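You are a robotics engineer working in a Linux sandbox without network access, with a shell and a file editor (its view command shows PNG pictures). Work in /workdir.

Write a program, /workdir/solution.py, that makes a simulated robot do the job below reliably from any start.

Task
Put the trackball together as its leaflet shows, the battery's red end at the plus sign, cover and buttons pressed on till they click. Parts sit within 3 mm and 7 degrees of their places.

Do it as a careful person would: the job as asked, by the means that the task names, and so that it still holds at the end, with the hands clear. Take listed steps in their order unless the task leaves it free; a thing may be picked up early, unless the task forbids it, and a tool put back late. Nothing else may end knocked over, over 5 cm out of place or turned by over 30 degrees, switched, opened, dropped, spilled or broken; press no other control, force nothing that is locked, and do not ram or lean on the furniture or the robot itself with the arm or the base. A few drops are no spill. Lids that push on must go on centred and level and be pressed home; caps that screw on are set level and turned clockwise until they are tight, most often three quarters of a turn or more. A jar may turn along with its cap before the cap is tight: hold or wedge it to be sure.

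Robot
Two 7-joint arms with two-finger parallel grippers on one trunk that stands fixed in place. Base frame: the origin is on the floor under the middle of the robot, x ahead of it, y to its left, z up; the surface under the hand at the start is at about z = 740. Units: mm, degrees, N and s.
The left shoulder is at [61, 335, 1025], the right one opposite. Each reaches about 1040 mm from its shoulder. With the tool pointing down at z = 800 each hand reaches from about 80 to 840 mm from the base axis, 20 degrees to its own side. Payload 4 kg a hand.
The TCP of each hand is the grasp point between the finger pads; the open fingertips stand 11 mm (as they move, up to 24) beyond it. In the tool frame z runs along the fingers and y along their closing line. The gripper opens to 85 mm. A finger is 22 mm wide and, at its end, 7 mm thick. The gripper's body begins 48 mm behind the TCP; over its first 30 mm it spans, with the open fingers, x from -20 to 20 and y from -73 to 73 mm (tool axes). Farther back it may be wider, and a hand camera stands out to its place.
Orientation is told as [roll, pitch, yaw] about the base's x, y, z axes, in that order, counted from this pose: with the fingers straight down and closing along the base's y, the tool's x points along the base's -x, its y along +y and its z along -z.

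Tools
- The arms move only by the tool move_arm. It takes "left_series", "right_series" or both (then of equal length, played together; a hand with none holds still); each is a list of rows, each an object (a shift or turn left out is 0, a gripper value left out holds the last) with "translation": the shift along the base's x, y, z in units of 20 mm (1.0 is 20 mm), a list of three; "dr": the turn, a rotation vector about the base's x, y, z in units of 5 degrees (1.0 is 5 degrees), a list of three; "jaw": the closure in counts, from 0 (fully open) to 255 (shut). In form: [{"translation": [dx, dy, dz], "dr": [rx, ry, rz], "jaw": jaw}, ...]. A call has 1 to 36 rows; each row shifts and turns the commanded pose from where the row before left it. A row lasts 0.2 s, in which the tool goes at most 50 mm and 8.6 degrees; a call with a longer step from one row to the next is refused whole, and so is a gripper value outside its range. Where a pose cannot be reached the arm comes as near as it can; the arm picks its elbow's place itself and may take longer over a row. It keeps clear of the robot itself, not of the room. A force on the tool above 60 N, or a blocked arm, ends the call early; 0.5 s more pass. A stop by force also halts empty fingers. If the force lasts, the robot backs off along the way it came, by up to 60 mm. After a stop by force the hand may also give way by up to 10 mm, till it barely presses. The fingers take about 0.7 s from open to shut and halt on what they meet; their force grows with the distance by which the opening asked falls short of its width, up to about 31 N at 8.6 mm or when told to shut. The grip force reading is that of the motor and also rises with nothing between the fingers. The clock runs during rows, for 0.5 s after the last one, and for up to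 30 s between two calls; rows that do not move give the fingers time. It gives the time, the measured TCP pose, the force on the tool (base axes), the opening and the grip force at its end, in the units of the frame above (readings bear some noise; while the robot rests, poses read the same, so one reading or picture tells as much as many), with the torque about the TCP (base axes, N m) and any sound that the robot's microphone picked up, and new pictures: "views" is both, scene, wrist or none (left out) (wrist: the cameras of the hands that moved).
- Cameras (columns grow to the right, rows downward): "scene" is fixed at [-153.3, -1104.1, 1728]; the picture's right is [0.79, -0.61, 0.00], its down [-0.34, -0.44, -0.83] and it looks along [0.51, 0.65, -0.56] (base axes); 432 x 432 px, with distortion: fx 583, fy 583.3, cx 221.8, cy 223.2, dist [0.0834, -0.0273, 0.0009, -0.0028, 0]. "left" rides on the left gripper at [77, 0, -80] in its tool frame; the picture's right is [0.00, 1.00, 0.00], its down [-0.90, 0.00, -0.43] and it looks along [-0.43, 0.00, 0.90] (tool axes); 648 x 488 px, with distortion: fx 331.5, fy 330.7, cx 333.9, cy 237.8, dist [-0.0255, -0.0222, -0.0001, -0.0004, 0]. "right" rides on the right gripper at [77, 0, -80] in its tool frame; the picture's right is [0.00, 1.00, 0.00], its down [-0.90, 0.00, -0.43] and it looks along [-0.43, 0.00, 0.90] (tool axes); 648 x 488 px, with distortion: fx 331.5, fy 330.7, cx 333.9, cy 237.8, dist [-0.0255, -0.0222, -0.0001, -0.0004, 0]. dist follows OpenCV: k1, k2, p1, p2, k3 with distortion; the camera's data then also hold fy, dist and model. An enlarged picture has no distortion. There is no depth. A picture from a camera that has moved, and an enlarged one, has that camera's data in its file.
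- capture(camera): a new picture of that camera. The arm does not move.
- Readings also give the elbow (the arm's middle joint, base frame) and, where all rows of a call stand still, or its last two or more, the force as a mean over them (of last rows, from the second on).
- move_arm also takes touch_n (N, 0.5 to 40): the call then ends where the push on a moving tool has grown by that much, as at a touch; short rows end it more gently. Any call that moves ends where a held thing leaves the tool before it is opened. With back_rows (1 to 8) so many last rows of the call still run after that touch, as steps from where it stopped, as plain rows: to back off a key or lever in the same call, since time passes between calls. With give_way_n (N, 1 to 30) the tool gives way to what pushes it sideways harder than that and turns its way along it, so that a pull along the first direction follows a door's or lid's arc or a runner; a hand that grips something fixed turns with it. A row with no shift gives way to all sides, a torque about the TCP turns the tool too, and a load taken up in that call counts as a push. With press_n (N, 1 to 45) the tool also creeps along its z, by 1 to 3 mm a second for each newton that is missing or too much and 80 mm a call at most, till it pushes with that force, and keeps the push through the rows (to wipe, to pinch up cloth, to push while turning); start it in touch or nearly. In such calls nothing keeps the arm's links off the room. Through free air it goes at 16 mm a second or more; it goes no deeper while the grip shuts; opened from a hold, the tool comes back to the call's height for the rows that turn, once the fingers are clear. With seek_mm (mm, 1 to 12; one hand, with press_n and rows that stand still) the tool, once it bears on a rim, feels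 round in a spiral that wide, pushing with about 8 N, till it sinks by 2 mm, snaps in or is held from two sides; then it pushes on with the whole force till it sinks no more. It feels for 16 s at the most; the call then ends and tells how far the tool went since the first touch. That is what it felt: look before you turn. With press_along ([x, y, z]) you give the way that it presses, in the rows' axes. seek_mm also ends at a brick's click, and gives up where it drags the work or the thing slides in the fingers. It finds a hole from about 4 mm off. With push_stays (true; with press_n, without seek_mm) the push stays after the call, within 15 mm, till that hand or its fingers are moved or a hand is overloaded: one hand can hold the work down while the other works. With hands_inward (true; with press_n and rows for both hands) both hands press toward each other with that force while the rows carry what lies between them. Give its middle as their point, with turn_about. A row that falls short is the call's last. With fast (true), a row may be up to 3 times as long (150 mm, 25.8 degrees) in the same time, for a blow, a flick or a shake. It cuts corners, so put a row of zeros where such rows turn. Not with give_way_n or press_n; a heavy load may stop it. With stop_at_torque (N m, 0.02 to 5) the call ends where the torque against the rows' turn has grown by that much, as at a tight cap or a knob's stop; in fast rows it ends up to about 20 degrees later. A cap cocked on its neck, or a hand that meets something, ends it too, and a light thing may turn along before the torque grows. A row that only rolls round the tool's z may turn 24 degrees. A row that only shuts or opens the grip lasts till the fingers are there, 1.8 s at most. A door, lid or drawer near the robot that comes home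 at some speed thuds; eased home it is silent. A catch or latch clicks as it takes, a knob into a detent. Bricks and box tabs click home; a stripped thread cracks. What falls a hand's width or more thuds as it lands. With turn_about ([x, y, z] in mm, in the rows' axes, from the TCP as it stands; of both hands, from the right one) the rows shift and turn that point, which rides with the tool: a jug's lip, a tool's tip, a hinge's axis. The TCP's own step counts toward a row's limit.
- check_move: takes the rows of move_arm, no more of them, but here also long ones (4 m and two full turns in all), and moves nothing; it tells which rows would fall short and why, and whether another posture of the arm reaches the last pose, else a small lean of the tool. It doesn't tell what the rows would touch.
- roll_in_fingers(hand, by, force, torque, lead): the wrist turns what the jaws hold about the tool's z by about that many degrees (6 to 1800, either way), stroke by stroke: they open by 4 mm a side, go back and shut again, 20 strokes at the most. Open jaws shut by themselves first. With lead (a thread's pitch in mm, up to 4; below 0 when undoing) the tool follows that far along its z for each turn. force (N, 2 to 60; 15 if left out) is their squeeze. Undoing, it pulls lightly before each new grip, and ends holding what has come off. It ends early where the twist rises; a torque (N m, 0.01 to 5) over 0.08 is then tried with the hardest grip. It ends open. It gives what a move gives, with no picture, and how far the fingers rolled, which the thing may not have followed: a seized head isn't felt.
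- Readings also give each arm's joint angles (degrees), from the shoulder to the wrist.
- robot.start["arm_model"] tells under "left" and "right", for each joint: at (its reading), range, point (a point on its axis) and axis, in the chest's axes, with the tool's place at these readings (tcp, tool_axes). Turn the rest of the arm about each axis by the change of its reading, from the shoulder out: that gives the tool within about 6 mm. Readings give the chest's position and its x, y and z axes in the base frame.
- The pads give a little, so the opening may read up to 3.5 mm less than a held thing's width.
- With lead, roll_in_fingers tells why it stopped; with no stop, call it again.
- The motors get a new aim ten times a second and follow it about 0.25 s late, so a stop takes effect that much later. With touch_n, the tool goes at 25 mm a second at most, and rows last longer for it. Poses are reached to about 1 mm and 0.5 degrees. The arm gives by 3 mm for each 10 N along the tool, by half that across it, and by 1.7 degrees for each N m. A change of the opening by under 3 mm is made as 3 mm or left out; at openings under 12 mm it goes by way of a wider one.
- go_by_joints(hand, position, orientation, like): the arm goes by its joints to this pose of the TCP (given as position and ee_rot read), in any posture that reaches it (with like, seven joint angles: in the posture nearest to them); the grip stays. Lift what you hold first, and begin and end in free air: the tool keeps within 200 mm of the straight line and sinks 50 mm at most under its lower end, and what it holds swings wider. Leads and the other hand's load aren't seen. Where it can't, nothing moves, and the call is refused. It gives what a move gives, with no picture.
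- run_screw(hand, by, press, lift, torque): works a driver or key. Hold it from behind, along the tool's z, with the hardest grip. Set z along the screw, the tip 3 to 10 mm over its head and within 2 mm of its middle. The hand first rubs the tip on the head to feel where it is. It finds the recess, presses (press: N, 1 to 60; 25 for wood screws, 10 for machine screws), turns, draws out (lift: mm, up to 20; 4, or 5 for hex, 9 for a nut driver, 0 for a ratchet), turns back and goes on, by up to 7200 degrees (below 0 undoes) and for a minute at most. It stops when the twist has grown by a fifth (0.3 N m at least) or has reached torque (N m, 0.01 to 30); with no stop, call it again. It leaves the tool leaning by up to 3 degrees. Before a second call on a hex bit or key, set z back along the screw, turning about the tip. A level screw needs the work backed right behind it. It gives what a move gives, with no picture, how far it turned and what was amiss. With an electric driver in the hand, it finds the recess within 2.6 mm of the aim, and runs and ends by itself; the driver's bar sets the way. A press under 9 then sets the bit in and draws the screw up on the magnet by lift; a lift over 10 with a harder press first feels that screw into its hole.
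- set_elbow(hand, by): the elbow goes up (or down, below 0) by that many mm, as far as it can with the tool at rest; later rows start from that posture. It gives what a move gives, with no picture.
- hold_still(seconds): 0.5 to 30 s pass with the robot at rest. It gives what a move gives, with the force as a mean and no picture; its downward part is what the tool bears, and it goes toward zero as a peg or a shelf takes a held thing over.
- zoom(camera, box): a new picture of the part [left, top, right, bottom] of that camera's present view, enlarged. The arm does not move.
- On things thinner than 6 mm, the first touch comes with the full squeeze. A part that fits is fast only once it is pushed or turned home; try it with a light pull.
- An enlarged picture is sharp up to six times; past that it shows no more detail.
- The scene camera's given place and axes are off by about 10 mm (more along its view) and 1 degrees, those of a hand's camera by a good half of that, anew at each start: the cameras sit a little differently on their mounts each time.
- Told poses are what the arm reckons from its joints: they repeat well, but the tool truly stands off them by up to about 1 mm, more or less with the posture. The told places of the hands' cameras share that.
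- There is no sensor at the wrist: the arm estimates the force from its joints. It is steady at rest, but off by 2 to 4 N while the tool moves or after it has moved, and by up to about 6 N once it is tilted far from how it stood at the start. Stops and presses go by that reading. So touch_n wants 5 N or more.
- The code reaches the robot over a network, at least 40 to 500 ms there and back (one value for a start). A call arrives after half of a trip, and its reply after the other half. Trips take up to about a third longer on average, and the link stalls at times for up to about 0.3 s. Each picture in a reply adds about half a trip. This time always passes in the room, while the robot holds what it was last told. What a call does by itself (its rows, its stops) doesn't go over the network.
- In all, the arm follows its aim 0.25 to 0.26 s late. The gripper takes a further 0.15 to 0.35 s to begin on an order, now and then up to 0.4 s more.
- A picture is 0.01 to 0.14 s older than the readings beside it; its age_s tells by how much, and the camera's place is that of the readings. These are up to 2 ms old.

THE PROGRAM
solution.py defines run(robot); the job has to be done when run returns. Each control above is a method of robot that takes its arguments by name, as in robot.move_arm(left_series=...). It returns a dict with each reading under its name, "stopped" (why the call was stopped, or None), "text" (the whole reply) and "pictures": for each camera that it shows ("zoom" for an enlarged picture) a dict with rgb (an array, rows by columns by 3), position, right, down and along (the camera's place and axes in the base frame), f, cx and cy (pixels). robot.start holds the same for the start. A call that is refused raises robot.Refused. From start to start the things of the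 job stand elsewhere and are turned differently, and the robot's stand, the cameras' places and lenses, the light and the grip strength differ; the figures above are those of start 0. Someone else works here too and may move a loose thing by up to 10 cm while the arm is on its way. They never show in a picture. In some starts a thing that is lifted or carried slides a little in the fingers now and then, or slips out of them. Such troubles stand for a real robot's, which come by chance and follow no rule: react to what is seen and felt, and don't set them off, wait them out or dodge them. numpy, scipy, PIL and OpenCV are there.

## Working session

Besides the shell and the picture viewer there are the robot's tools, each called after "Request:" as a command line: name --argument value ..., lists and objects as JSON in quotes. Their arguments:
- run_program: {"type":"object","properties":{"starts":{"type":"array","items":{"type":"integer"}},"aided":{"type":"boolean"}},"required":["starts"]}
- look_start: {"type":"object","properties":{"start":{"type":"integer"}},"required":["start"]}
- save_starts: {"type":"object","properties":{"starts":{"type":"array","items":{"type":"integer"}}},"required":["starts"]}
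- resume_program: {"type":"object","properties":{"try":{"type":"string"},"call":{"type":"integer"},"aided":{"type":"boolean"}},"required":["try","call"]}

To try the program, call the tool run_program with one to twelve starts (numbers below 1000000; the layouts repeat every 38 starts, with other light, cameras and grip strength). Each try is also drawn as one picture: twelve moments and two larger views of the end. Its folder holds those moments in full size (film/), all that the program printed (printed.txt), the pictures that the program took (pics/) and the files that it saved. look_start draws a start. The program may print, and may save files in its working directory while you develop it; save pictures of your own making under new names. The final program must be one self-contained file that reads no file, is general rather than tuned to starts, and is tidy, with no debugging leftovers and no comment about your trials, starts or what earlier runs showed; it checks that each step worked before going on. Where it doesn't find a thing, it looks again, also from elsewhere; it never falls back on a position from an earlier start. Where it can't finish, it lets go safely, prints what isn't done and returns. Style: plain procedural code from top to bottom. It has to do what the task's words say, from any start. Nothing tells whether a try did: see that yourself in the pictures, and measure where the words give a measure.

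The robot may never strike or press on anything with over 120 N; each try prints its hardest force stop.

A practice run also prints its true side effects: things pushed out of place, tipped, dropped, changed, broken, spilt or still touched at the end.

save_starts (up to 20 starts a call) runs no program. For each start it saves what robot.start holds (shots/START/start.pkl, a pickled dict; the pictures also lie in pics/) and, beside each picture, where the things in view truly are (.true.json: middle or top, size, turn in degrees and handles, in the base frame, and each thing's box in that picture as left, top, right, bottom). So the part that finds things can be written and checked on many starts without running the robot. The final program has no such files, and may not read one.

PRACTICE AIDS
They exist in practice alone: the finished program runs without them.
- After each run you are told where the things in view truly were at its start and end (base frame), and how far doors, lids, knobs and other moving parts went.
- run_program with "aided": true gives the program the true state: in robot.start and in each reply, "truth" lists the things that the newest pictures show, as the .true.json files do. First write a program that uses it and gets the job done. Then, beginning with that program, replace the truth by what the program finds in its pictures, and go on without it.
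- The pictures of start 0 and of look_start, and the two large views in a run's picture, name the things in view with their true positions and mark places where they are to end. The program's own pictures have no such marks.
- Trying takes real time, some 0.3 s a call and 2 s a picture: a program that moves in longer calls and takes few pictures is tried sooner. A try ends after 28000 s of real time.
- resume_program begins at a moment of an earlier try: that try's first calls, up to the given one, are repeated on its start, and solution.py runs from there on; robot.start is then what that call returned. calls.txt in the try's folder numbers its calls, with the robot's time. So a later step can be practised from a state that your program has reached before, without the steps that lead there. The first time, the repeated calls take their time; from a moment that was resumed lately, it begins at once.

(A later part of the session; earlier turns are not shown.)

```bash
cd /workdir/dev && cat d_move.py e_find.py
```

```text
# ---------------------------------------------------------------------------
# Moving the arms
# ---------------------------------------------------------------------------

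SIDE = {"left": 1, "right": -1}
DOWN = turn(y=180)


def tool_at(x, y, z, yaw=0.0, pitch=0.0, roll=0.0):
    return shift(x, y, z) @ turn(z=yaw) @ turn(y=pitch) @ turn(x=roll) @ DOWN


def angles_of(tool):
    """Yaw, pitch and roll of a tool pose."""
    return Rotation.from_matrix((tool @ DOWN)[:3, :3]).as_euler("ZYX", degrees=True)


def raised(pose, by):
    return shift(z=by) @ pose


def wrapped(angle):
    return (angle + 180) % 360 - 180


def postures(hand, tools):
    """Joint angles for a stack of tool poses with the elbow up, and the wrist's distance from the shoulder."""
    side = SIDE[hand]
    span = tools[:, :3, 3] - 309.5 * tools[:, :3, 2] - [60, 330 * side, 1025]
    stretch = np.linalg.norm(span, axis=1, keepdims=True)
    line = span / stretch
    forward = np.minimum((421 ** 2 - 314.5 ** 2 + stretch ** 2) / (2 * stretch), 420.9)
    elbow = forward * line + np.sqrt(421 ** 2 - forward ** 2) * unit([0, 0, 1] - line * line[:, 2:])
    upper, lower, pointing = unit(elbow), unit(span - elbow), tools[:, :3, 2]
    elbow_axis, wrist_axis = unit(np.cross([0, 0, 1], line)), unit(np.cross(lower, pointing))

    def angle(a, b, axis):
        return np.degrees(np.arctan2((np.cross(a, b) * axis).sum(axis=1), (a * b).sum(axis=1)))

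    joints = np.c_[-side * np.degrees(np.arctan2(line[:, 1], line[:, 0])), np.degrees(np.arccos(upper[:, 2])),
                   np.zeros(len(tools)), angle(upper, lower, elbow_axis), side * angle(elbow_axis, wrist_axis, lower),
                   angle(lower, pointing, wrist_axis), side * angle(wrist_axis, -tools[:, :3, 1], pointing)]
    return joints, stretch[:, 0]


def strain(hand, tools):
    """How near each tool pose is to the arm's limits: 0 is at ease, over 1 is out of reach."""
    joints, stretch = postures(hand, np.asarray(tools))
    return np.max([np.zeros(len(joints)), (stretch - 700) / 30, (abs(joints[:, 6]) - 150) / 20,
                   (joints[:, 5] - 100) / 13, (30 - joints[:, 5]) / 16, (joints[:, 3] - 125) / 15,
                   (abs(joints[:, 4]) - 120) / 40], axis=0)


def path_between(start, end, laps=0, stride=40.0):
    """Tool poses on the straight way between two, with this many extra turns about the upright."""
    first, last = np.r_[start[:3, 3], angles_of(start)], np.r_[end[:3, 3], angles_of(end)]
    change = last - first
    change[3] = wrapped(change[3]) + 360 * laps
    count = max(1, math.ceil(max(norm(change[:3]) / stride, abs(change[3:]).sum() / 8.0)))
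    return [tool_at(*(first + change * (k + 1) / count)) for k in range(count)]


def way_round(hand, start, end, last_joint, stride=40.0):
    """The path between two tool poses on which the last joint stays in its range."""
    options = []
    for laps in (0, 1, -1):
        path = path_between(start, end, laps, stride)
        roll = np.unwrap(np.r_[last_joint, postures(hand, np.array(path))[0][:, 6]], period=360)
        options.append((max(abs(roll[-1]) - 176, 0), len(path), laps, path))
    return min(options, key=lambda option: option[:3])[3]


def drawn_in(hand, tool):
    """The pose, drawn toward the shoulder as far as it lies out of reach."""
    span = tool[:3, 3] - 309.5 * tool[:3, 2] - [60, 330 * SIDE[hand], 1025]
    excess = max(0.0, norm(span[:2]) - math.sqrt(max(730 ** 2 - span[2] ** 2, 0)))
    return shift(*(-unit(span[:2]) * excess)) @ tool


def command(job, name, **arguments):
    """Calls one of the robot's controls and keeps its readings."""
    reply = getattr(job["robot"], name)(**arguments)
    job["readings"].update({key: value for key, value in reply.items() if key != "pictures"})
    job["clicks"] += any(sound in str(reply.get("heard")) for sound in ("snap", "click"))
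    note_reply(job, name, arguments, reply)
    return reply


def read_tool(job, hand):
    roll, pitch, yaw = job["readings"][hand + "_ee_rot"]
    return tool_at(*job["readings"][hand + "_position"], yaw, pitch, roll)


def tool_pose(job, hand):
    """Where the tool is, in the frame in which its camera's last picture was told."""
    return nudge(read_tool(job, hand), job["offsets"][hand])


def opening(job, hand):
    return float(job["readings"][hand + "_grip_width"])


def jaw_counts(width):
    return int(round(np.interp(width, [0, 8.8, 18.4, 31.2, 45.1, 58.3, 72.5, 85.2], [255, 230, 200, 160, 120, 80, 40, 0])))


def follow(job, hand, path, width=None, **options):
    """Takes the tool through a list of poses. Gives the last reply; its "stopped" tells of an early end."""
    rows = []
    for start, end in zip([tool_pose(job, hand)] + path, path):
        step = step_between(start, end)
        rows.append({"translation": (step[:3] / 20).tolist(), "dr": (step[3:] / 5).tolist()})
        if width is not None:
            rows[-1]["jaw"] = jaw_counts(width)
    for first in range(0, len(rows), 36):
        reply = command(job, "move_arm", **{hand + "_series": rows[first:first + 36]}, **options)
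        if reply["stopped"]:
            break
    return reply


def move_to(job, hand, tool, stride=25.0, width=None, **options):
    return follow(job, hand, path_between(tool_pose(job, hand), tool, 0, stride), width, **options)


def set_fingers(job, hand, width):
    return command(job, "move_arm", **{hand + "_series": [{"jaw": jaw_counts(width)}, {}]})


def look(job, hand, target=None, radius=60.0):
    """A picture from a hand's camera: all of its view, or enlarged around a point."""
    if target is None:
        picture = command(job, "capture", camera=hand)["pictures"][hand]
    else:
        whole = make_view(job["robot"].start["pictures"][hand], hand, 0.0)
        whole["tool"] = tool_pose(job, hand)
        local = apply(inverse(camera_pose(whole, job["mounts"])), target)
        size = np.array(whole["rgb"].shape[1::-1], float)
        half = size * np.clip(radius * whole["focal"][0] / max(local[2], 50) / size[1], 0.1, 0.5)
        middle = np.clip(project(whole, local), half, size - half)
        window = [int(edge) for edge in np.r_[middle - half, middle + half]]
        picture = command(job, "zoom", camera=hand, box=window)["pictures"]["zoom"]
    view = make_view(picture, hand, opening(job, hand))
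    view["tool"][:3, 3] -= job["biases"][hand]
    job["offsets"][hand] = step_between(read_tool(job, hand), view["tool"])
    note_view(job, view)
    return view


def aimed_at(target, distance, yaw, pitch):
    """The tool pose from which the camera looks straight at a point."""
    tool = tool_at(0, 0, 0, yaw, pitch)
    camera = tool @ CAMERA_ON_TOOL
    return shift(*(target - distance * camera[:3, 2] - camera[:3, 3])) @ tool


# ---------------------------------------------------------------------------
# Finding things on the table
# ---------------------------------------------------------------------------

CELL, MAP_CORNER, MAP_SIZE = 2.0, np.array([320.0, -560.0]), (300, 560)

# For each kind of thing: its colour, the height of its coloured top, that top's outline, and a hole in it.
LOOKS = {"base": ("dark", 10, rounded(128, 136, 15), None),
         "sensor": ("green", 2, rounded(44, 24), rounded(18, 24)),
         "battery": ("blue", 9, rounded(36, 14), None),
         "cup": ("pale", 10, circle(26), circle(12)),
         "cover": ("teal", 18, rounded(78, 38, 8), None),
         "button": ("orange", 20, rounded(52, 20, 5), None),
         "ball": ("red", 24, circle(22), None)}

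# The ways in which each kind of thing can rest on the table, about the middle of its coloured top.
HALF_TURN = turn(z=180)
ON_SIDE = shift(0, 16, 10) @ turn(x=90)
RESTS = {"base": [turn(z=angle) for angle in (0, 90, 180, 270)],
         "sensor": [shift()],
         "battery": [shift(7, 0, 7), HALF_TURN @ shift(7, 0, 7)],
         "cup": [shift(), shift(z=16) @ turn(x=180)],
         "cover": [shift()],
         "button": [shift(), shift(z=7), ON_SIDE, HALF_TURN @ ON_SIDE, shift(z=22) @ turn(x=180)],
         "ball": [shift(z=22)]}
# Turns (yaw, pitch, roll) from which to look for a part that has fallen.
ASKEW = [(0, pitch, roll) for pitch in (0, 25, -25) for roll in range(0, 360, 45)]
TUMBLES = {"sensor": ASKEW, "cover": ASKEW, "button": ASKEW, "ball": [(0, 0, 0)],
           "battery": [(yaw, pitch, 0) for yaw in (0, 180) for pitch in (0, 20, -20, 45, -45)],
           "cup": [(yaw, 0, roll) for yaw in range(0, 360, 60) for roll in (15, 50, 90, 160)]}
# How far a thing's lowest point is above the table: on the table, and in its cradle, holder or stand.
SUPPORTS = {"sensor": [0.3], "battery": [0, 4], "cup": [0], "cover": [0], "button": [0, 7], "ball": [0.3, 4.3]}


def ramp(values, low, high):
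    return np.clip((values - low) / (high - low), 0, 1)


def colours_of(view):
    """For each colour, how much each pixel has it. The table's wood sets the white balance."""
    if "colours" not in view:
        smooth = cv2.GaussianBlur(view["rgb"].astype(np.float32), (0, 0), 1.0)
        red, green, blue = np.moveaxis(np.log(smooth + 8), 2, 0)
        u, v = red - green, blue - green
        wood = (abs(u - 0.24) < 0.12) & (abs(v + 0.52) < 0.16) & (green > 4.2)
        if wood.mean() > 0.05:
            u, v = u - np.median(u[wood]) + 0.24, v - np.median(v[wood]) - 0.52
        neutral = ramp(v - 0.5 * u, -0.58, -0.4) * ramp(abs(u - 0.1), 0.45, 0.3)
        view["colours"] = {"red": ramp(u, 0.9, 1.3) * ramp(v, -0.8, -0.6),
                           "orange": ramp(u - v, 1.2, 1.6) * ramp(v, -0.55, -0.75),
                           "teal": ramp(u, -0.1, -0.4) * ramp(v, -0.45, -0.3),
                           "green": ramp(u, 0.05, -0.25) * ramp(v, -0.2, -0.4),
                           "blue": ramp(v - u, -0.1, 0.2) * ramp(v, -0.15, 0.05),
                           "pale": neutral * ramp(green, 3.8, 4.3), "dark": neutral * ramp(green, 4.8, 4.4),
                           "wood": ramp(np.hypot(u - 0.24, 0.7 * (v + 0.5)), 0.15, 0.07)}
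    return view["colours"]


def from_above(job, view, image, height):
    """An image of a view laid onto the table's map at a height, and the cells that the view shows."""
    hidden = np.zeros(image.shape[:2], np.uint8)
    to_camera = inverse(camera_pose(view, job["mounts"]))
    for piece in finger_shape(round(view["width"])):
        corners = project(view, apply(to_camera @ view["tool"], piece["corners"]))
        cv2.fillConvexPoly(hidden, cv2.convexHull(corners.astype(np.int32)), 1)
    cells = np.stack([*np.meshgrid(*map(np.arange, MAP_SIZE), indexing="ij"), np.zeros(MAP_SIZE)], axis=-1)
    local = apply(to_camera, cells * CELL + [*MAP_CORNER, TABLE + height])
    pixels = project(view, local)
    shown = in_picture(view, pixels) & (local[..., 2] > 30) & (sample(cv2.dilate(hidden, np.ones((9, 9))), pixels) == 0)
    return sample(image.astype(np.float32), pixels), shown


def colour_map(job, views, colour, height):
    layers_seen = [from_above(job, view, colours_of(view)[colour], height) for view in views]
    total = sum(values * shown for values, shown in layers_seen)
    return (total / np.maximum(sum(shown * 1.0 for _, shown in layers_seen), 1)).astype(np.float32)


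def stamp(outline, angle, radius):
    """A turned outline, filled, on a square of map cells."""
    image = np.zeros((2 * radius + 1,) * 2, np.uint8)
    corners = apply(turn(z=angle), layers((outline, 0)))[:, 1::-1] / CELL + radius
    return cv2.fillConvexPoly(image, (corners * 16).astype(np.int32), 1, shift=4)


def best_matches(image, kernels, count, apart):
    """The best places of turned kernels on a map: (response, pose on the table) for each."""
    responses = np.array([cv2.filter2D(image, -1, kernel, borderType=cv2.BORDER_CONSTANT) for kernel in kernels.values()])
    best, matches = responses.max(axis=0), []
    for _ in range(count):
        row, column = np.unravel_index(best.argmax(), best.shape)
        angle = list(kernels)[responses[:, row, column].argmax()]
        matches.append((float(best[row, column]), shift(*(MAP_CORNER + [row * CELL, column * CELL]), TABLE) @ turn(z=angle)))
        cv2.circle(best, (int(column), int(row)), round(apart / CELL), -1.0, -1)
    return matches


def patches_like(job, kind, views, height):
    """Where the views show, at a height, a patch with the colour and outline of a kind of thing."""
    colour, _, outline, hole = LOOKS[kind]
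    radius, kernels = round(np.linalg.norm(outline, axis=1).max() / CELL) + 8, {}
    for angle in [0] if kind in ("cup", "ball") else range(0, 180, 10):
        whole = stamp(outline, angle, radius)
        inside = whole if hole is None else whole * (1 - stamp(hole, angle, radius))
        around = cv2.dilate(whole, np.ones((3, 3)), iterations=5) - whole
        kernels[angle] = (inside / inside.sum() - around / around.sum()).astype(np.float32)
    matches = best_matches(colour_map(job, views, colour, height), kernels, 8, 0.9 * np.ptp(outline[:, 1]))
    return [(response, pose) for response, pose in matches if response > max(0.15, 0.3 * matches[0][0]) and in_reach(job, pose)]


def in_reach(job, pose):
    """Whether a part could be here: not on the leaflet, and not far from where the parts were at first."""
    if any(np.all(abs(apply(inverse(foot), pose[:3, 3])[:2] - [150, 0]) < [150, 210]) for foot in job["leaflets"]):
        return False
    return job["work area"] is None or cv2.pointPolygonTest(job["work area"], pose[:2, 3], True) > -160


def find_leaflet(job, views):
    """The pose of the leaflet's foot, where pale card begins behind the bare table, as a list of one or none."""
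    strips = [rounded(12, 400, 0, x) for x in (6, -6)]
    kernels = {angle: (stamp(strips[0], angle, 102) - 1.0 * stamp(strips[1], angle, 102)).astype(np.float32) / 1200
               for angle in range(-12, 13, 3)}
    response, pose = best_matches(colour_map(job, views, "pale", 2), kernels, 1, 1)[0]
    return [pose] if response > 0.15 else []


def refine(job, pieces, pose, views, sigma, reaches, others=()):
    """Lays a shape onto the views. Gives its pose, and the share and number of outline points that lie on edges."""
    terms = []
    for view in views:
        camera = camera_pose(view, job["mounts"])
        if in_picture(view, project(view, apply(inverse(camera), pose[:3, 3])), -60):
            terms.append((view, pieces, lambda step, camera=camera: (camera, nudge(pose, step)),
                          placed(finger_shape(round(view["width"])), view["tool"]) + list(others)))
    if not terms:
        return pose, 0.0, 0
    step, counts = fit(terms, np.zeros(6), sigma, reaches)
    return nudge(pose, step), counts[:, 1].sum() / max(counts[:, 0].sum(), 1), counts[:, 1].sum()


def resting_guesses(job, kind, views):
    """For each patch that looks like a kind of thing: its response, and the poses in which the thing may rest there."""
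    return [(response, [patch @ rest for rest in RESTS[kind]]) for response, patch in patches_like(job, kind, views, LOOKS[kind][1])]


def tumbled_guesses(job, kind, views):
    """The same for a part that has fallen, and may lie askew on other things."""
    patches = [(response, raised(patch, height)) for height in (5, 14, 23, 32, 41) for response, patch in patches_like(job, kind, views, height)]
    turns = [turn(z=yaw) @ turn(y=pitch) @ turn(x=roll) @ shift(*-middle_of(kind, shift())) for yaw, pitch, roll in TUMBLES[kind]]
    return [(response, [patch @ tumble for tumble in turns]) for response, patch in patches
            if not any(other > response and norm(near[:2, 3] - patch[:2, 3]) < 20 for other, near in patches)]


def candidates(job, pieces, guesses, views, loose, others=()):
    """The best fit for each patch as (merit, share, pose). Loose tells how far height and tilt may be off."""
    found = []
    for response, starts in guesses:
        fits = []
        for start in starts:
            pose = refine(job, pieces, start, views, [6, 6, loose, 2 * loose, 2 * loose, 8], [8, 5], others)[0]
            fits.append(refine(job, pieces, pose, views, [3, 3, 3 * loose, 6 * loose, 6 * loose, 5], [3, 2, 1.5, 1.5], others))
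        pose, share, count = max(fits, key=lambda result: result[1] * min(result[2], 40))
        note("  candidate", pose[:3, 3], pose[2, :3], share, count, response) if share > 0.4 else None
        if count >= 20:
            found.append((share * math.sqrt(response), share, pose))
    return sorted(found, key=lambda candidate: -candidate[0])


def find_base(job, views):
    """The base's pose, or None."""
    found = candidates(job, assembly(job), resting_guesses(job, "base", views), views, 0.01)
    return next((pose for _, share, pose in found if share > 0.35), None)


def find_parts(job, kind, count, views):
    """The poses of up to so many loose parts of a kind."""
    taken = [middle_of(kind, job["base"] @ pose) for other, pose in job["fitted"] if other == kind]
    others, found, poses = placed(assembly(job), job["base"]), [], []
    for guesses, loose, least in ((resting_guesses, 1.0, 0.68), (tumbled_guesses, 5.0, 0.55)):
        if len(poses) < count:
            found += candidates(job, SHAPES[kind], guesses(job, kind, views), views, loose, others)
        for _, share, pose in sorted(found, key=lambda candidate: -candidate[0]):
            if share > least and all(norm(middle_of(kind, pose) - middle) > 17 for middle in taken):
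                poses.append(pose)
                taken.append(middle_of(kind, pose))
    return [settled(kind, pose, 3.5) for pose in poses[:count]]


def middle_of(kind, pose):
    return apply(pose, solids_of(SHAPES[kind])[0]["corners"].mean(axis=0))


def lowest(pieces, pose):
    return min(apply(pose, piece["corners"])[:, 2].min() for piece in solids_of(pieces))


def plain(kind, pose):
    """The pose without the turns that make no difference to a ball or a battery."""
    if kind == "ball":
        return shift(*pose[:3, 3])
    if kind == "battery":
        return shift(*pose[:3, 3]) @ turn(z=heading(pose)) @ turn(y=-math.degrees(math.asin(np.clip(pose[2, 0], -1, 1))))
    return pose


def settled(kind, pose, slack):
    """The pose set level, if it nearly is, and onto what bears it, if it is within the slack of that."""
    pose = plain(kind, pose)
    axis = max(np.vstack([pose[:3, :3].T, -pose[:3, :3].T]), key=lambda direction: direction[2])
    if axis[2] > math.cos(math.radians(8)):
        middle = middle_of(kind, pose)
        pose = shift(*middle) @ turn(*np.degrees(np.cross(axis, [0, 0, 1]))) @ shift(*-middle) @ pose
    gaps = lowest(SHAPES[kind], pose) - TABLE - np.array(SUPPORTS[kind])
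    gap = gaps[abs(gaps).argmin()]
    return raised(pose, -gap) if abs(gap) < slack or gaps[0] < 0 else pose


def assembly(job):
    """The base with the parts that are fitted to it."""
    return SHAPES["base"] + [piece for kind, pose in job["fitted"] for piece in placed(SHAPES[kind], pose)]


def surroundings(job, but=None):
    """The solids of all known things, but for one loose part."""
    pieces = placed(assembly(job), job["base"]) + [piece for foot in job["leaflets"] for piece in placed(SHAPES["leaflet"], foot)]
    for part in job["loose"]:
        if part is not but:
            pieces += placed(SHAPES[part["kind"]], part["pose"])
        if part["kind"] == "battery" and 2 < part["pose"][2, 3] - TABLE - 7 < 6.5:
            pieces += placed(CRADLE, part["pose"])
    return solids_of(pieces)


def map_clutter(job, views):
    """For each cell of the table's map, how far it is from anything but bare wood and the known things."""
    bare = np.zeros(MAP_SIZE, np.uint8)
    for view in views:
        wood, shown = from_above(job, view, colours_of(view)["wood"], 0.0)
        bare |= shown & (wood > 0.5)
    bare = cv2.morphologyEx(bare, cv2.MORPH_OPEN, np.ones((3, 3)))
    for pieces, pose in [(SHAPES["base"], job["base"])] + [(SHAPES[part["kind"]], part["pose"]) for part in job["loose"]]:
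        corners = np.vstack([apply(pose, piece["corners"]) for piece in solids_of(pieces)])
        outline = cv2.convexHull(((corners[:, :2] - MAP_CORNER) / CELL)[:, ::-1].round().astype(np.int32))
        cv2.polylines(cv2.fillConvexPoly(bare, outline, 1), [outline], True, 1, 5)
    bare = cv2.morphologyEx(bare, cv2.MORPH_CLOSE, np.ones((4, 4)))
    return cv2.distanceTransform(bare, cv2.DIST_L2, 5) * CELL


def room_at(job, points):
    cells = np.clip(((points[:, :2] - MAP_CORNER) / CELL).round().astype(int), 0, np.array(MAP_SIZE) - 1)
    return job["room"][cells[:, 0], cells[:, 1]]
```

```bash
cd /workdir/dev && cat f_plan.py && sed -n 1,260p g_job.py
```

```text
# ---------------------------------------------------------------------------
# Choosing how to take a part
# ---------------------------------------------------------------------------

# Where a part can be pinched: the point between the pads, the turn of their closing line from the part's y,
# the width, how far the tips may reach past the point (best first), and the cost of choosing this pinch.
PINCHES = {"sensor": [((0, 0, 6), 0, 24, (4.7, 3.0, 2.0), 0), ((0, 0, 7), 90, 18, (3.5,), 2)],
           "battery": [((x, 0, 0), angle, 14, (5.7, 4.0, 2.3), abs(x) / 10) for x in (0, 5, -5) for angle in (0, 180)]
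                      + [((0, 0, 0), angle, 50, (4.0,), 2) for angle in (90, 270)],
           "cup": [((0, 0, 9), 0, 52, (5.0, 3.0), 0)],
           "cover": [((x, 0, 20), 0, 38, (9.0, 5.0), abs(x) / 12) for x in (0, 14, -14)] + [((0, 0, 20), 90, 78, (9.0, 5.0), 2)],
           "button": [((x, 0, 16), 0, 20, (4.5, 2.5, 1.0), abs(x) / 10) for x in (0, 12, -12)] + [((0, 0, 16), 90, 52, (5.0, 3.0), 3)],
           "ball": [((0, 0, 0), 0, 44, (10.0, 6.0), 0)]}
MAY_FALL = {"sensor": 4.0, "button": 4.5, "ball": 7.0}  # how far above its seat a part may be let go
HOVER = 46.0


@functools.lru_cache(maxsize=None)
def grips_of(kind):
    """All grips of a kind of part: the tool's poses in the part's frame, their widths and their costs."""
    leans = [0, 5, 10, 15, 20, *range(27, 180, 7)] if kind != "ball" else [0, 5, 10, 15, 20, 27, 34]
    grips = [(shift(*point) @ turn(z=angle) @ turn(y=lean) @ DOWN @ shift(aside, 0, bite - fingertip(width)), width,
              cost + 2 * (bites[0] - bite) / bites[0] + (aside / 8) ** 2)
             for point, angle, width, bites, cost in PINCHES[kind] for lean in {*leans, *(-lean for lean in leans)}
             for aside in (0, 3, -3, 6, -6) for bite in bites]
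    return tuple(np.array(column) for column in zip(*grips))


def same_poses(kind, poses):
    return np.array([pose @ turn(z=360 * k / SYMMETRY[kind]) for pose in poses for k in range(SYMMETRY[kind])])


def depth_outside(points, piece, reach):
    """Roughly the least distance of the points from a solid, or the reach if it is more."""
    low, high = piece["corners"].min(axis=0) - reach, piece["corners"].max(axis=0) + reach
    near = points[np.all((points > low) & (points < high), axis=1)]
    return (near @ piece["planes"][:, :3].T + piece["planes"][:, 3]).max(axis=1).min(initial=reach)


def cloud_of(pieces):
    return np.vstack([np.vstack([piece["edges"][:, :3], piece["corners"]]) for piece in solids_of(pieces)])


def clearance(pieces, tool, solids, reach=8.0):
    """The gap between a shape that rides on the tool and the solids around it."""
    points = apply(tool, cloud_of(pieces))
    low, high = points.min(axis=0) - reach, points.max(axis=0) + reach
    near = [piece for piece in solids if np.all(piece["corners"].max(axis=0) > low) and np.all(piece["corners"].min(axis=0) < high)]
    corners = apply(inverse(tool), np.vstack([np.zeros((0, 3))] + [piece["corners"] for piece in near]))
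    return min([depth_outside(points, piece, reach) for piece in near]
               + [depth_outside(corners, piece, reach) for piece in solids_of(pieces)])


def stance_costs(hand, tools, widths):
    """How awkward each tool pose is for an arm; endless where it is out of reach or too near the table."""
    flat = tools.reshape(-1, 4, 4)
    costs = np.full(len(flat), np.inf)
    widths = np.broadcast_to(widths, tools.shape[:-2]).ravel()
    for width in np.unique(widths):
        rows = np.flatnonzero((widths == width) & (flat[:, 2, 2] < -0.45))
        corners = np.vstack([piece["corners"] for piece in hand_shape(width)])
        heights = flat[rows, 2, :3] @ corners.T + flat[rows, 2, 3:] - TABLE
        low = (heights - np.where(corners[:, 2] < -40, 6.0, 0.0)).min(axis=1)
        effort = np.maximum(strain(hand, flat[rows]), strain(hand, raised(flat[rows], HOVER)))
        lean = np.degrees(np.arccos(np.minimum(-flat[rows, 2, 2], 1)))
        cost = 1.2 * effort ** 2 + (lean / 22) ** 2
        costs[rows] = np.where((effort < 1) & (low > 1.0), cost, np.inf)
    return costs.reshape(tools.shape[:-2])


def crowding(job, tool, width, solids):
    """The cost of the fingers' nearness to other things at a tool pose; endless where they would touch."""
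    gap = min(clearance(hand_shape(min(width + 5, 85)), tool, solids, 5.0), clearance(finger_shape(width)[:2], tool, solids, 5.0))
    if gap < 0.3:
        return np.inf
    points = apply(tool, cloud_of(finger_shape(min(width + 8, 85))))
    points = points[points[:, 2] < TABLE + 38]
    return 2.5 * ((5 - gap) / 5) ** 2 + 5 * np.sum(room_at(job, points) < 2) / max(len(points), 50)


def best_stance(job, tools, costs, width, solids):
    """The cheapest of the tool poses, as (cost, index)."""
    best = (np.inf, 0)
    for k in np.argsort(costs):
        if costs[k] >= best[0]:
            break
        best = min(best, (costs[k] + crowding(job, tools[k], width, solids), k))
    return best


def on_base(job, pose):
    return bool(np.all(abs((inverse(job["base"]) @ pose)[:2, 3]) < 75))


def plan_move(job, part, goals):
    """The best hand and grip to bring a loose part to one of the goals, or None."""
    kind, seated = part["kind"], on_base(job, goals[0])
    fall = MAY_FALL.get(kind, 0.0) * seated
    grips, widths, grip_costs = grips_of(kind)
    starts, ends = same_poses(kind, [part["pose"]]), same_poses(kind, goals)
    picks, places = starts[None] @ grips[:, None], raised(ends, fall)[None] @ grips[:, None]
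    solids = surroundings(job, part)
    options = []
    for hand in SIDE:
        pick_costs, place_costs = stance_costs(hand, picks, widths[:, None]), stance_costs(hand, places, widths[:, None])
        place_costs[seated & (places[..., 2, 0] < -0.57)] = np.inf  # the camera would hang too low to see the seat
        for failed_hand, failed in job["failed grips"]:
            alike = (np.linalg.norm(picks[..., :3, 3] - failed[:3, 3], axis=-1) < 8) & (abs(picks[..., :3, 1] @ failed[:3, 1]) > 0.95)
            pick_costs += alike * (1.0 + (hand == failed_hand) + (picks[..., :3, 0] @ failed[:3, 0] > 0.99))
        least = grip_costs + pick_costs.min(axis=1) + place_costs.min(axis=1)
        options += [(least[g], hand, g, pick_costs[g], place_costs[g]) for g in np.flatnonzero(np.isfinite(least))]
    best = None
    for tried, (least, hand, g, pick_costs, place_costs) in enumerate(sorted(options, key=lambda option: option[0])):
        if best and (least > best["cost"] or tried > 400):
            break
        pick_cost, start = best_stance(job, picks[g], pick_costs, widths[g], solids)
        if pick_cost < np.inf:
            place_cost, end = best_stance(job, places[g], place_costs, widths[g], solids)
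            cost = grip_costs[g] + pick_cost + place_cost
            if cost < (best["cost"] if best else np.inf):
                best = {"cost": cost, "part": part, "hand": hand, "grip": grips[g], "width": widths[g],
                        "start": starts[start], "goal": ends[end]}
    return best


def free_spots(job, part, count):
    """Places on the table where a part can be set down and taken again, handiest first."""
    spots = np.array([[x, y, TABLE] for x in range(360, 800, 8) for y in range(-400, 450, 8)
                      if cv2.pointPolygonTest(job["work area"], (x, y), False) > 0], float)
    room = room_at(job, spots)
    for piece in surroundings(job, part):
        outline = cv2.convexHull(piece["corners"][:, :2].astype(np.float32))
        room = np.minimum(room, [-cv2.pointPolygonTest(outline, spot[:2], True) for spot in spots])
    need = np.linalg.norm(cloud_of(SHAPES[part["kind"]])[:, :2], axis=1).max() + 8
    stretch = np.hypot(spots[:, 0] - 60, abs(spots[:, 1]) + 330)
    merit = np.minimum(room, need + 25) - 0.4 * np.maximum(stretch - 690, 0)
    chosen = []
    for k in np.argsort(-merit):
        if room[k] > need and len(chosen) < count and all(norm(spots[k] - other) > 60 for other in chosen):
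            chosen.append(spots[k])
    return chosen


def plan_detour(job, part, goals):
    """A move to a free spot from which the part can be brought to one of the goals, or None."""
    kind, best = part["kind"], None
    for spot in free_spots(job, part, 4):
        for rest in WAYSIDE_RESTS[kind]:
            for angle in range(0, 360, 45):
                pose = shift(*spot) @ turn(z=angle) @ rest
                first = plan_move(job, part, [pose])
                there = dict(part, pose=pose)
                second = first and plan_move(dict(job, loose=[there if other is part else other for other in job["loose"]]),
                                             there, goals)
                if second and (not best or first["cost"] + second["cost"] < best["cost"]):
                    best = dict(first, cost=first["cost"] + second["cost"], detour=True)
        if best:
            break
    return best


WAYSIDE_RESTS = {"sensor": [shift()], "battery": [shift(z=7)], "cup": [shift()], "cover": [shift()],
                 "button": [shift(), ON_SIDE], "ball": [shift(z=22)]}


# ---------------------------------------------------------------------------
# Looking over the table
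# ---------------------------------------------------------------------------

ORDER = ["sensor", "battery", "cup", "cover", "button", "button", "ball"]

# Tool poses for the left hand (x, y, z, yaw, pitch), mirrored for the right: two rounds of looks from different places.
ROUNDS = [[(580, 300, 990, 25, 8), (620, 130, 960, 10, 6), (560, -40, 980, 0, 3)],
          [(500, 360, 960, 30, 0), (480, 160, 950, 15, 0), (470, -30, 950, 0, 0), (640, 60, 930, 20, -8), (690, 240, 950, 10, -5)]]


def parking(hand):
    return tool_at(380, 470 * SIDE[hand], 1050, 55 * SIDE[hand])


def route(job, hand, goal, load, width, but):
    """Tool poses up, across and down to a goal, over everything that is known to stand in the way."""
    start = tool_pose(job, hand)
    solids = surroundings(job, but) if job["base"] is not None else []
    pieces = hand_shape(round(max(opening(job, hand), width or 0))) + list(load)
    floor = max(start[2, 3], goal[2, 3])
    if not load and norm(start[:2, 3] - goal[:2, 3]) > 110:
        floor = max(floor, TABLE + 135)
    for height in floor + np.arange(0, 200, 12):
        first, last = raised(start, height - start[2, 3]), raised(goal, height - goal[2, 3])
        across = way_round(hand, first, last, job["readings"][hand + "_joint angles"][6], 15.0 if load else 35.0)
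        if all(clearance(pieces, drawn_in(hand, tool), solids) > 5 for tool in across[:-1]):
            break
    rise = path_between(start, first, 0, 15.0 if load else 30.0) if height > start[2, 3] + 1 else []
    sink = path_between(last, goal, 0, 15.0 if load else 25.0) if height > goal[2, 3] + 1 else []
    return [drawn_in(hand, tool) for tool in (rise + across + sink)[:-1]] + [goal]


def travel(job, hand, goal, load=(), width=None, but=None):
    """Takes a hand to a pose, with the other one out of its way. Tells whether it arrived."""
    if job["working"] not in (hand, None):
        park(job, job["working"])
    job["working"] = hand
    for _ in range(3):
        reply = follow(job, hand, route(job, hand, goal, load, width, but), width)
        miss = step_between(tool_pose(job, hand), goal)
        note("  MISS", hand, miss, job["readings"][hand + "_joint angles"]) if norm(miss) > 3 else None
        if reply["stopped"] or norm(miss) < 3:
            return not reply["stopped"]
    return False


def swing_to_parking(job, hand):
    """Brings an arm to its parking place by its joints, the elbow up and the wrist unwound."""
    tool = parking(hand)
    yaw, pitch, roll = angles_of(tool)
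    try:
        command(job, "go_by_joints", hand=hand, position=tool[:3, 3].tolist(), orientation=[roll, pitch, yaw],
                like=postures(hand, tool[None])[0][0].tolist())
    except job["robot"].Refused:
        note("  go_by_joints refused", hand)
        travel(job, hand, tool)


def park(job, hand):
    job["working"] = hand
    if not travel(job, hand, parking(hand), width=85):
        tool = tool_pose(job, hand)
        travel(job, hand, drawn_in(hand, shift(-60, 0, 1020 - tool[2, 3]) @ tool))
        swing_to_parking(job, hand)
    job["working"] = None


def look_round(job, hand, stations):
    views = []
    for x, y, z, yaw, pitch in stations:
        travel(job, hand, tool_at(x, y * SIDE[hand], z, yaw * SIDE[hand], pitch), width=85)
        views.append(look(job, hand))
    return views


def look_from_sides(job, hand, point, count):
    """Pictures of a point from several sides, beginning with the side that the camera is on."""
    side = SIDE[hand]
    azimuth = math.degrees(math.atan2(point[1] - 330 * side, point[0] - 60))
    stations = []
    for yaw in (30, 90, 150, 210):
        tools = [aimed_at(point, 215, azimuth + side * yaw, pitch) for pitch in (0, -10, 10, -20, 20, -30)]
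        stations += [tool for tool in tools if strain(hand, [tool])[0] < 0.9
                     and clearance(hand_shape(85), tool, surroundings(job), 20) > 15][:1]
    views = []
    while stations and len(views) < count:
        rolls = postures(hand, np.array(stations))[0][:, 6]
        if travel(job, hand, stations.pop(abs(rolls - job["readings"][hand + "_joint angles"][6]).argmin()), width=85):
            views.append(look(job, hand))
    return views


def look_at_base(job, hand, count):
    return look_from_sides(job, hand, raised(job["base"], 16)[:3, 3], count)


def pad_terms(views):
    """The terms by which the finger pads in pictures tell how their camera sits, given by the first six parameters."""
    return [(view, pads, lambda params: (nudge(CAMERA_ON_TOOL, params[:6]), shift()), links)
            for view in views for pads, links in [visible_pads(round(view["width"], 1))]]


def calibrate(job, hand, views):
    """Finds how a camera sits on its hand, from the pads and several looks at the base. Tells whether they agree."""
    views, fits = views + look_at_base(job, hand, 4), []
    for rest in RESTS["base"]:
        def base_at(params, base=job["base"] @ rest):
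            return nudge(base, np.r_[params[6:8], 0, 0, 0, params[8]])

        terms = [(view, SHAPES["base"], lambda params, tool=view["tool"]: (tool @ nudge(CAMERA_ON_TOOL, params[:6]), base_at(params)),
                  placed(finger_shape(85), view["tool"])) for view in views]
        params, counts = fit(terms + pad_terms(views), np.r_[job["mounts"][hand], 0, 0, 0], [5, 5, 5, 1, 1, 1, 5, 5, 3],
                             [8, 6, 4, 4, 2, 2, 1, 1, 1])
        fits.append((params[:6], base_at(params), counts[:len(views)]))
    mount, base, counts = max(fits, key=lambda result: result[2][:, 1].sum())
    shares = [on_edge / points for points, on_edge in counts if points > 80]
    note("calibrate", hand, mount, shares, [result[2][:, 1].sum() for result in fits])
    agreed = len(shares) >= 2 and np.median(shares) > 0.65
    if agreed:
        job["mounts"][hand], job["base"] = mount, base
        job["calibrated"].add(hand)
    return agreed


def missing(job):
    """The kinds of the parts that are still to be fitted, in the leaflet's order."""
    kinds = list(ORDER)
    for kind, _ in job["fitted"]:
        kinds.remove(kind)
    return kinds


def survey(job, thorough):
    """Looks over the table with both hands and notes where things are. Tells whether it found the base."""
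    views = look_from_sides(job, job["working"], job["lost at"], 3) if job["lost at"] is not None else []
    for hand in sorted(SIDE, key=lambda hand: hand != job["working"]):
        own = look_round(job, hand, ROUNDS[0] + ROUNDS[1] * thorough)
        if hand not in job["calibrated"]:
            job["mounts"][hand] = fit(pad_terms(own), np.zeros(6), [5, 5, 8, 0.3, 0.3, 0.3], [14, 12, 8, 5, 5])[0]
        views += own
    job["leaflets"] = find_leaflet(job, views) or job["leaflets"]
    base = find_base(job, views)
    if base is None or not (job["leaflets"] or thorough):
        return False
    job["base"], job["loose"], job["lost at"] = base, [], None
    for hand in sorted(set(SIDE) - job["calibrated"], key=lambda hand: hand != job["working"]):
        if not calibrate(job, hand, [view for view in views if view["hand"] == hand]):
            return False
    if thorough:
        views += look_at_base(job, job["working"], 3)
    if not measure_base(job, views):
        return False
    for kind in dict.fromkeys(missing(job)):
        job["loose"] += [{"kind": kind, "pose": pose} for pose in find_parts(job, kind, missing(job).count(kind), views)]
    if job["work area"] is None:
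        borne = [*apply(job["base"], layers((rounded(110, 118), 0))), *(part["pose"][:3, 3] for part in job["loose"])]
        job["work area"] = cv2.convexHull(np.float32(borne)[:, :2].copy())
    job["room"] = map_clutter(job, views)
    note_state(job)
    return True


def measure_base(job, views, load=()):
    """Measures the base again, near where it was. Tells whether it is there."""
    others = list(load) + [piece for kind, pose in job["fitted"] for piece in placed(SHAPES[kind], job["base"] @ pose)]
    others += [piece for part in job["loose"] if not load for piece in placed(SHAPES[part["kind"]], part["pose"])]
    pose = refine(job, SHAPES["base"], job["base"], views, [3, 3, 0.3, 0.1, 0.1, 2], [6, 4], others)[0]
    pose, share, count = refine(job, SHAPES["base"], pose, views, [2, 2, 0.3, 0.1, 0.1, 1], [2, 1, 1], others)
    note("  base", step_between(job["base"], pose), share, count)
    if share < 0.55 or count < 25:
        return False
    job["base"] = shift(*pose[:2, 3], TABLE) @ turn(z=heading(pose))
    return True


def measure_part(job, kind, pose, views, others):
    """A part's pose near the given one, and the share of its outline that bears it out."""
    pose = refine(job, SHAPES[kind], pose, views, [4, 4, 2, 3, 3, 6], [7, 5, 3], others)[0]
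    pose, share, count = refine(job, SHAPES[kind], pose, views, [3, 3, 3, 5, 5, 4], [2.5, 2, 1.5, 1.5], others)
    return plain(kind, pose), share if count >= 15 else 0.0


def track(job, part, views):
    """Measures a loose part again; it is taken to rest level where that fits as well. Tells whether it is there."""
    kind, others = part["kind"], surroundings(job, part)
    pose, share = measure_part(job, kind, part["pose"], views, others)
    level, level_share, _ = refine(job, SHAPES[kind], settled(kind, pose, 4.5), views, [2, 2, 0.01, 0.01, 0.01, 2], [2, 1.5, 1.5], others)
    note("  track", kind, len(views), step_between(part["pose"], pose), share, step_between(pose, level), level_share)
    if share > 0.5:
        part["pose"] = plain(kind, level) if level_share > share - 0.2 else pose
    return share > 0.5


# ---------------------------------------------------------------------------
# Taking a part and letting it go
# ---------------------------------------------------------------------------


def backed_off(tool, by):
    """The pose from which the fingers come down on either side of a part, this much higher."""
    closing = tool[:3, 1]
    way = np.array([0, 0, 1]) - closing * closing[2]
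    return shift(*(way * by / way[2])) @ tool


def side_view(job, hand, hover, width):
    """A pose near the hovering one, from which the camera sees the same place at another angle."""
    solids = surroundings(job)
    for x, y in [(-60, 0), (-35, 50), (-35, -50), (0, 60), (0, -60), (35, 45), (35, -45), (60, 0)]:
        tool = shift(*(turn(z=angles_of(hover)[0] + 180)[:3, :3] @ [x, y, 30])) @ hover
        if strain(hand, [tool])[0] < 0.9 and clearance(hand_shape(width), tool, solids, 12) > 10:
            return tool
    return drawn_in(hand, raised(hover, 60))


def roomy_opening(tool, width, solids):
    """The widest opening, up to 7 mm a side more than the part, that leaves the fingers clear."""
    least = min(clearance(finger_shape(min(width + 5, 85)), tool, solids), 3.0)
    for extra in (14, 11, 8):
        if clearance(finger_shape(min(width + extra, 85)), tool, solids) >= least - 0.01:
            return min(width + extra, 85)
    return min(width + 5, 85)


def holding(job, plan):
    return opening(job, plan["hand"]) > 4.0


def pick(job, plan):
    """Takes a part as planned and lifts it, noting its pose in the tool's frame. Tells whether it has it."""
    part, hand, width = plan["part"], plan["hand"], plan["width"]
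    kind, planned = part["kind"], part["pose"]
    grip = inverse(planned) @ plan["start"] @ plan["grip"]
    wide = roomy_opening(planned @ grip, width, surroundings(job, part))
    travel(job, hand, side_view(job, hand, backed_off(planned @ grip, HOVER), wide), width=wide)
    views = [look(job, hand, middle_of(kind, planned), 70)]
    job["sure"] = track(job, part, views)
    if job["sure"]:
        travel(job, hand, backed_off(part["pose"] @ grip, HOVER), but=part)
        views.append(look(job, hand, middle_of(kind, part["pose"]), 50))
        job["sure"] = track(job, part, views[1:]) and track(job, part, views)
    tool = part["pose"] @ grip
    if not job["sure"] or norm(step_between(planned @ grip, tool)) > 9:
        return False
    note("  pick at", part["pose"][:3, 3], heading(part["pose"]), "open", wide, truth_of(job, kind))
    if not move_to(job, hand, backed_off(tool, 20), touch_n=10)["stopped"]:
        move_to(job, hand, tool, 10.0, touch_n=10)
    note("  down", step_between(tool, tool_pose(job, hand)))
    if norm(tool[:3, 3] - tool_pose(job, hand)[:3, 3]) < 2.5:
        set_fingers(job, hand, 0)
        note("  closed", opening(job, hand))
        if -4.5 < opening(job, hand) - width < 2.0:
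            plan["held"] = shift(*(inverse(tool_pose(job, hand)) @ tool)[:3, 3] * [1, 0, 1]) @ inverse(plan["grip"])
            measure_grip(job, plan)
            move_to(job, hand, backed_off(tool, 40), 10.0)
            if holding(job, plan):
                return True
        else:
            set_fingers(job, hand, wide)
```

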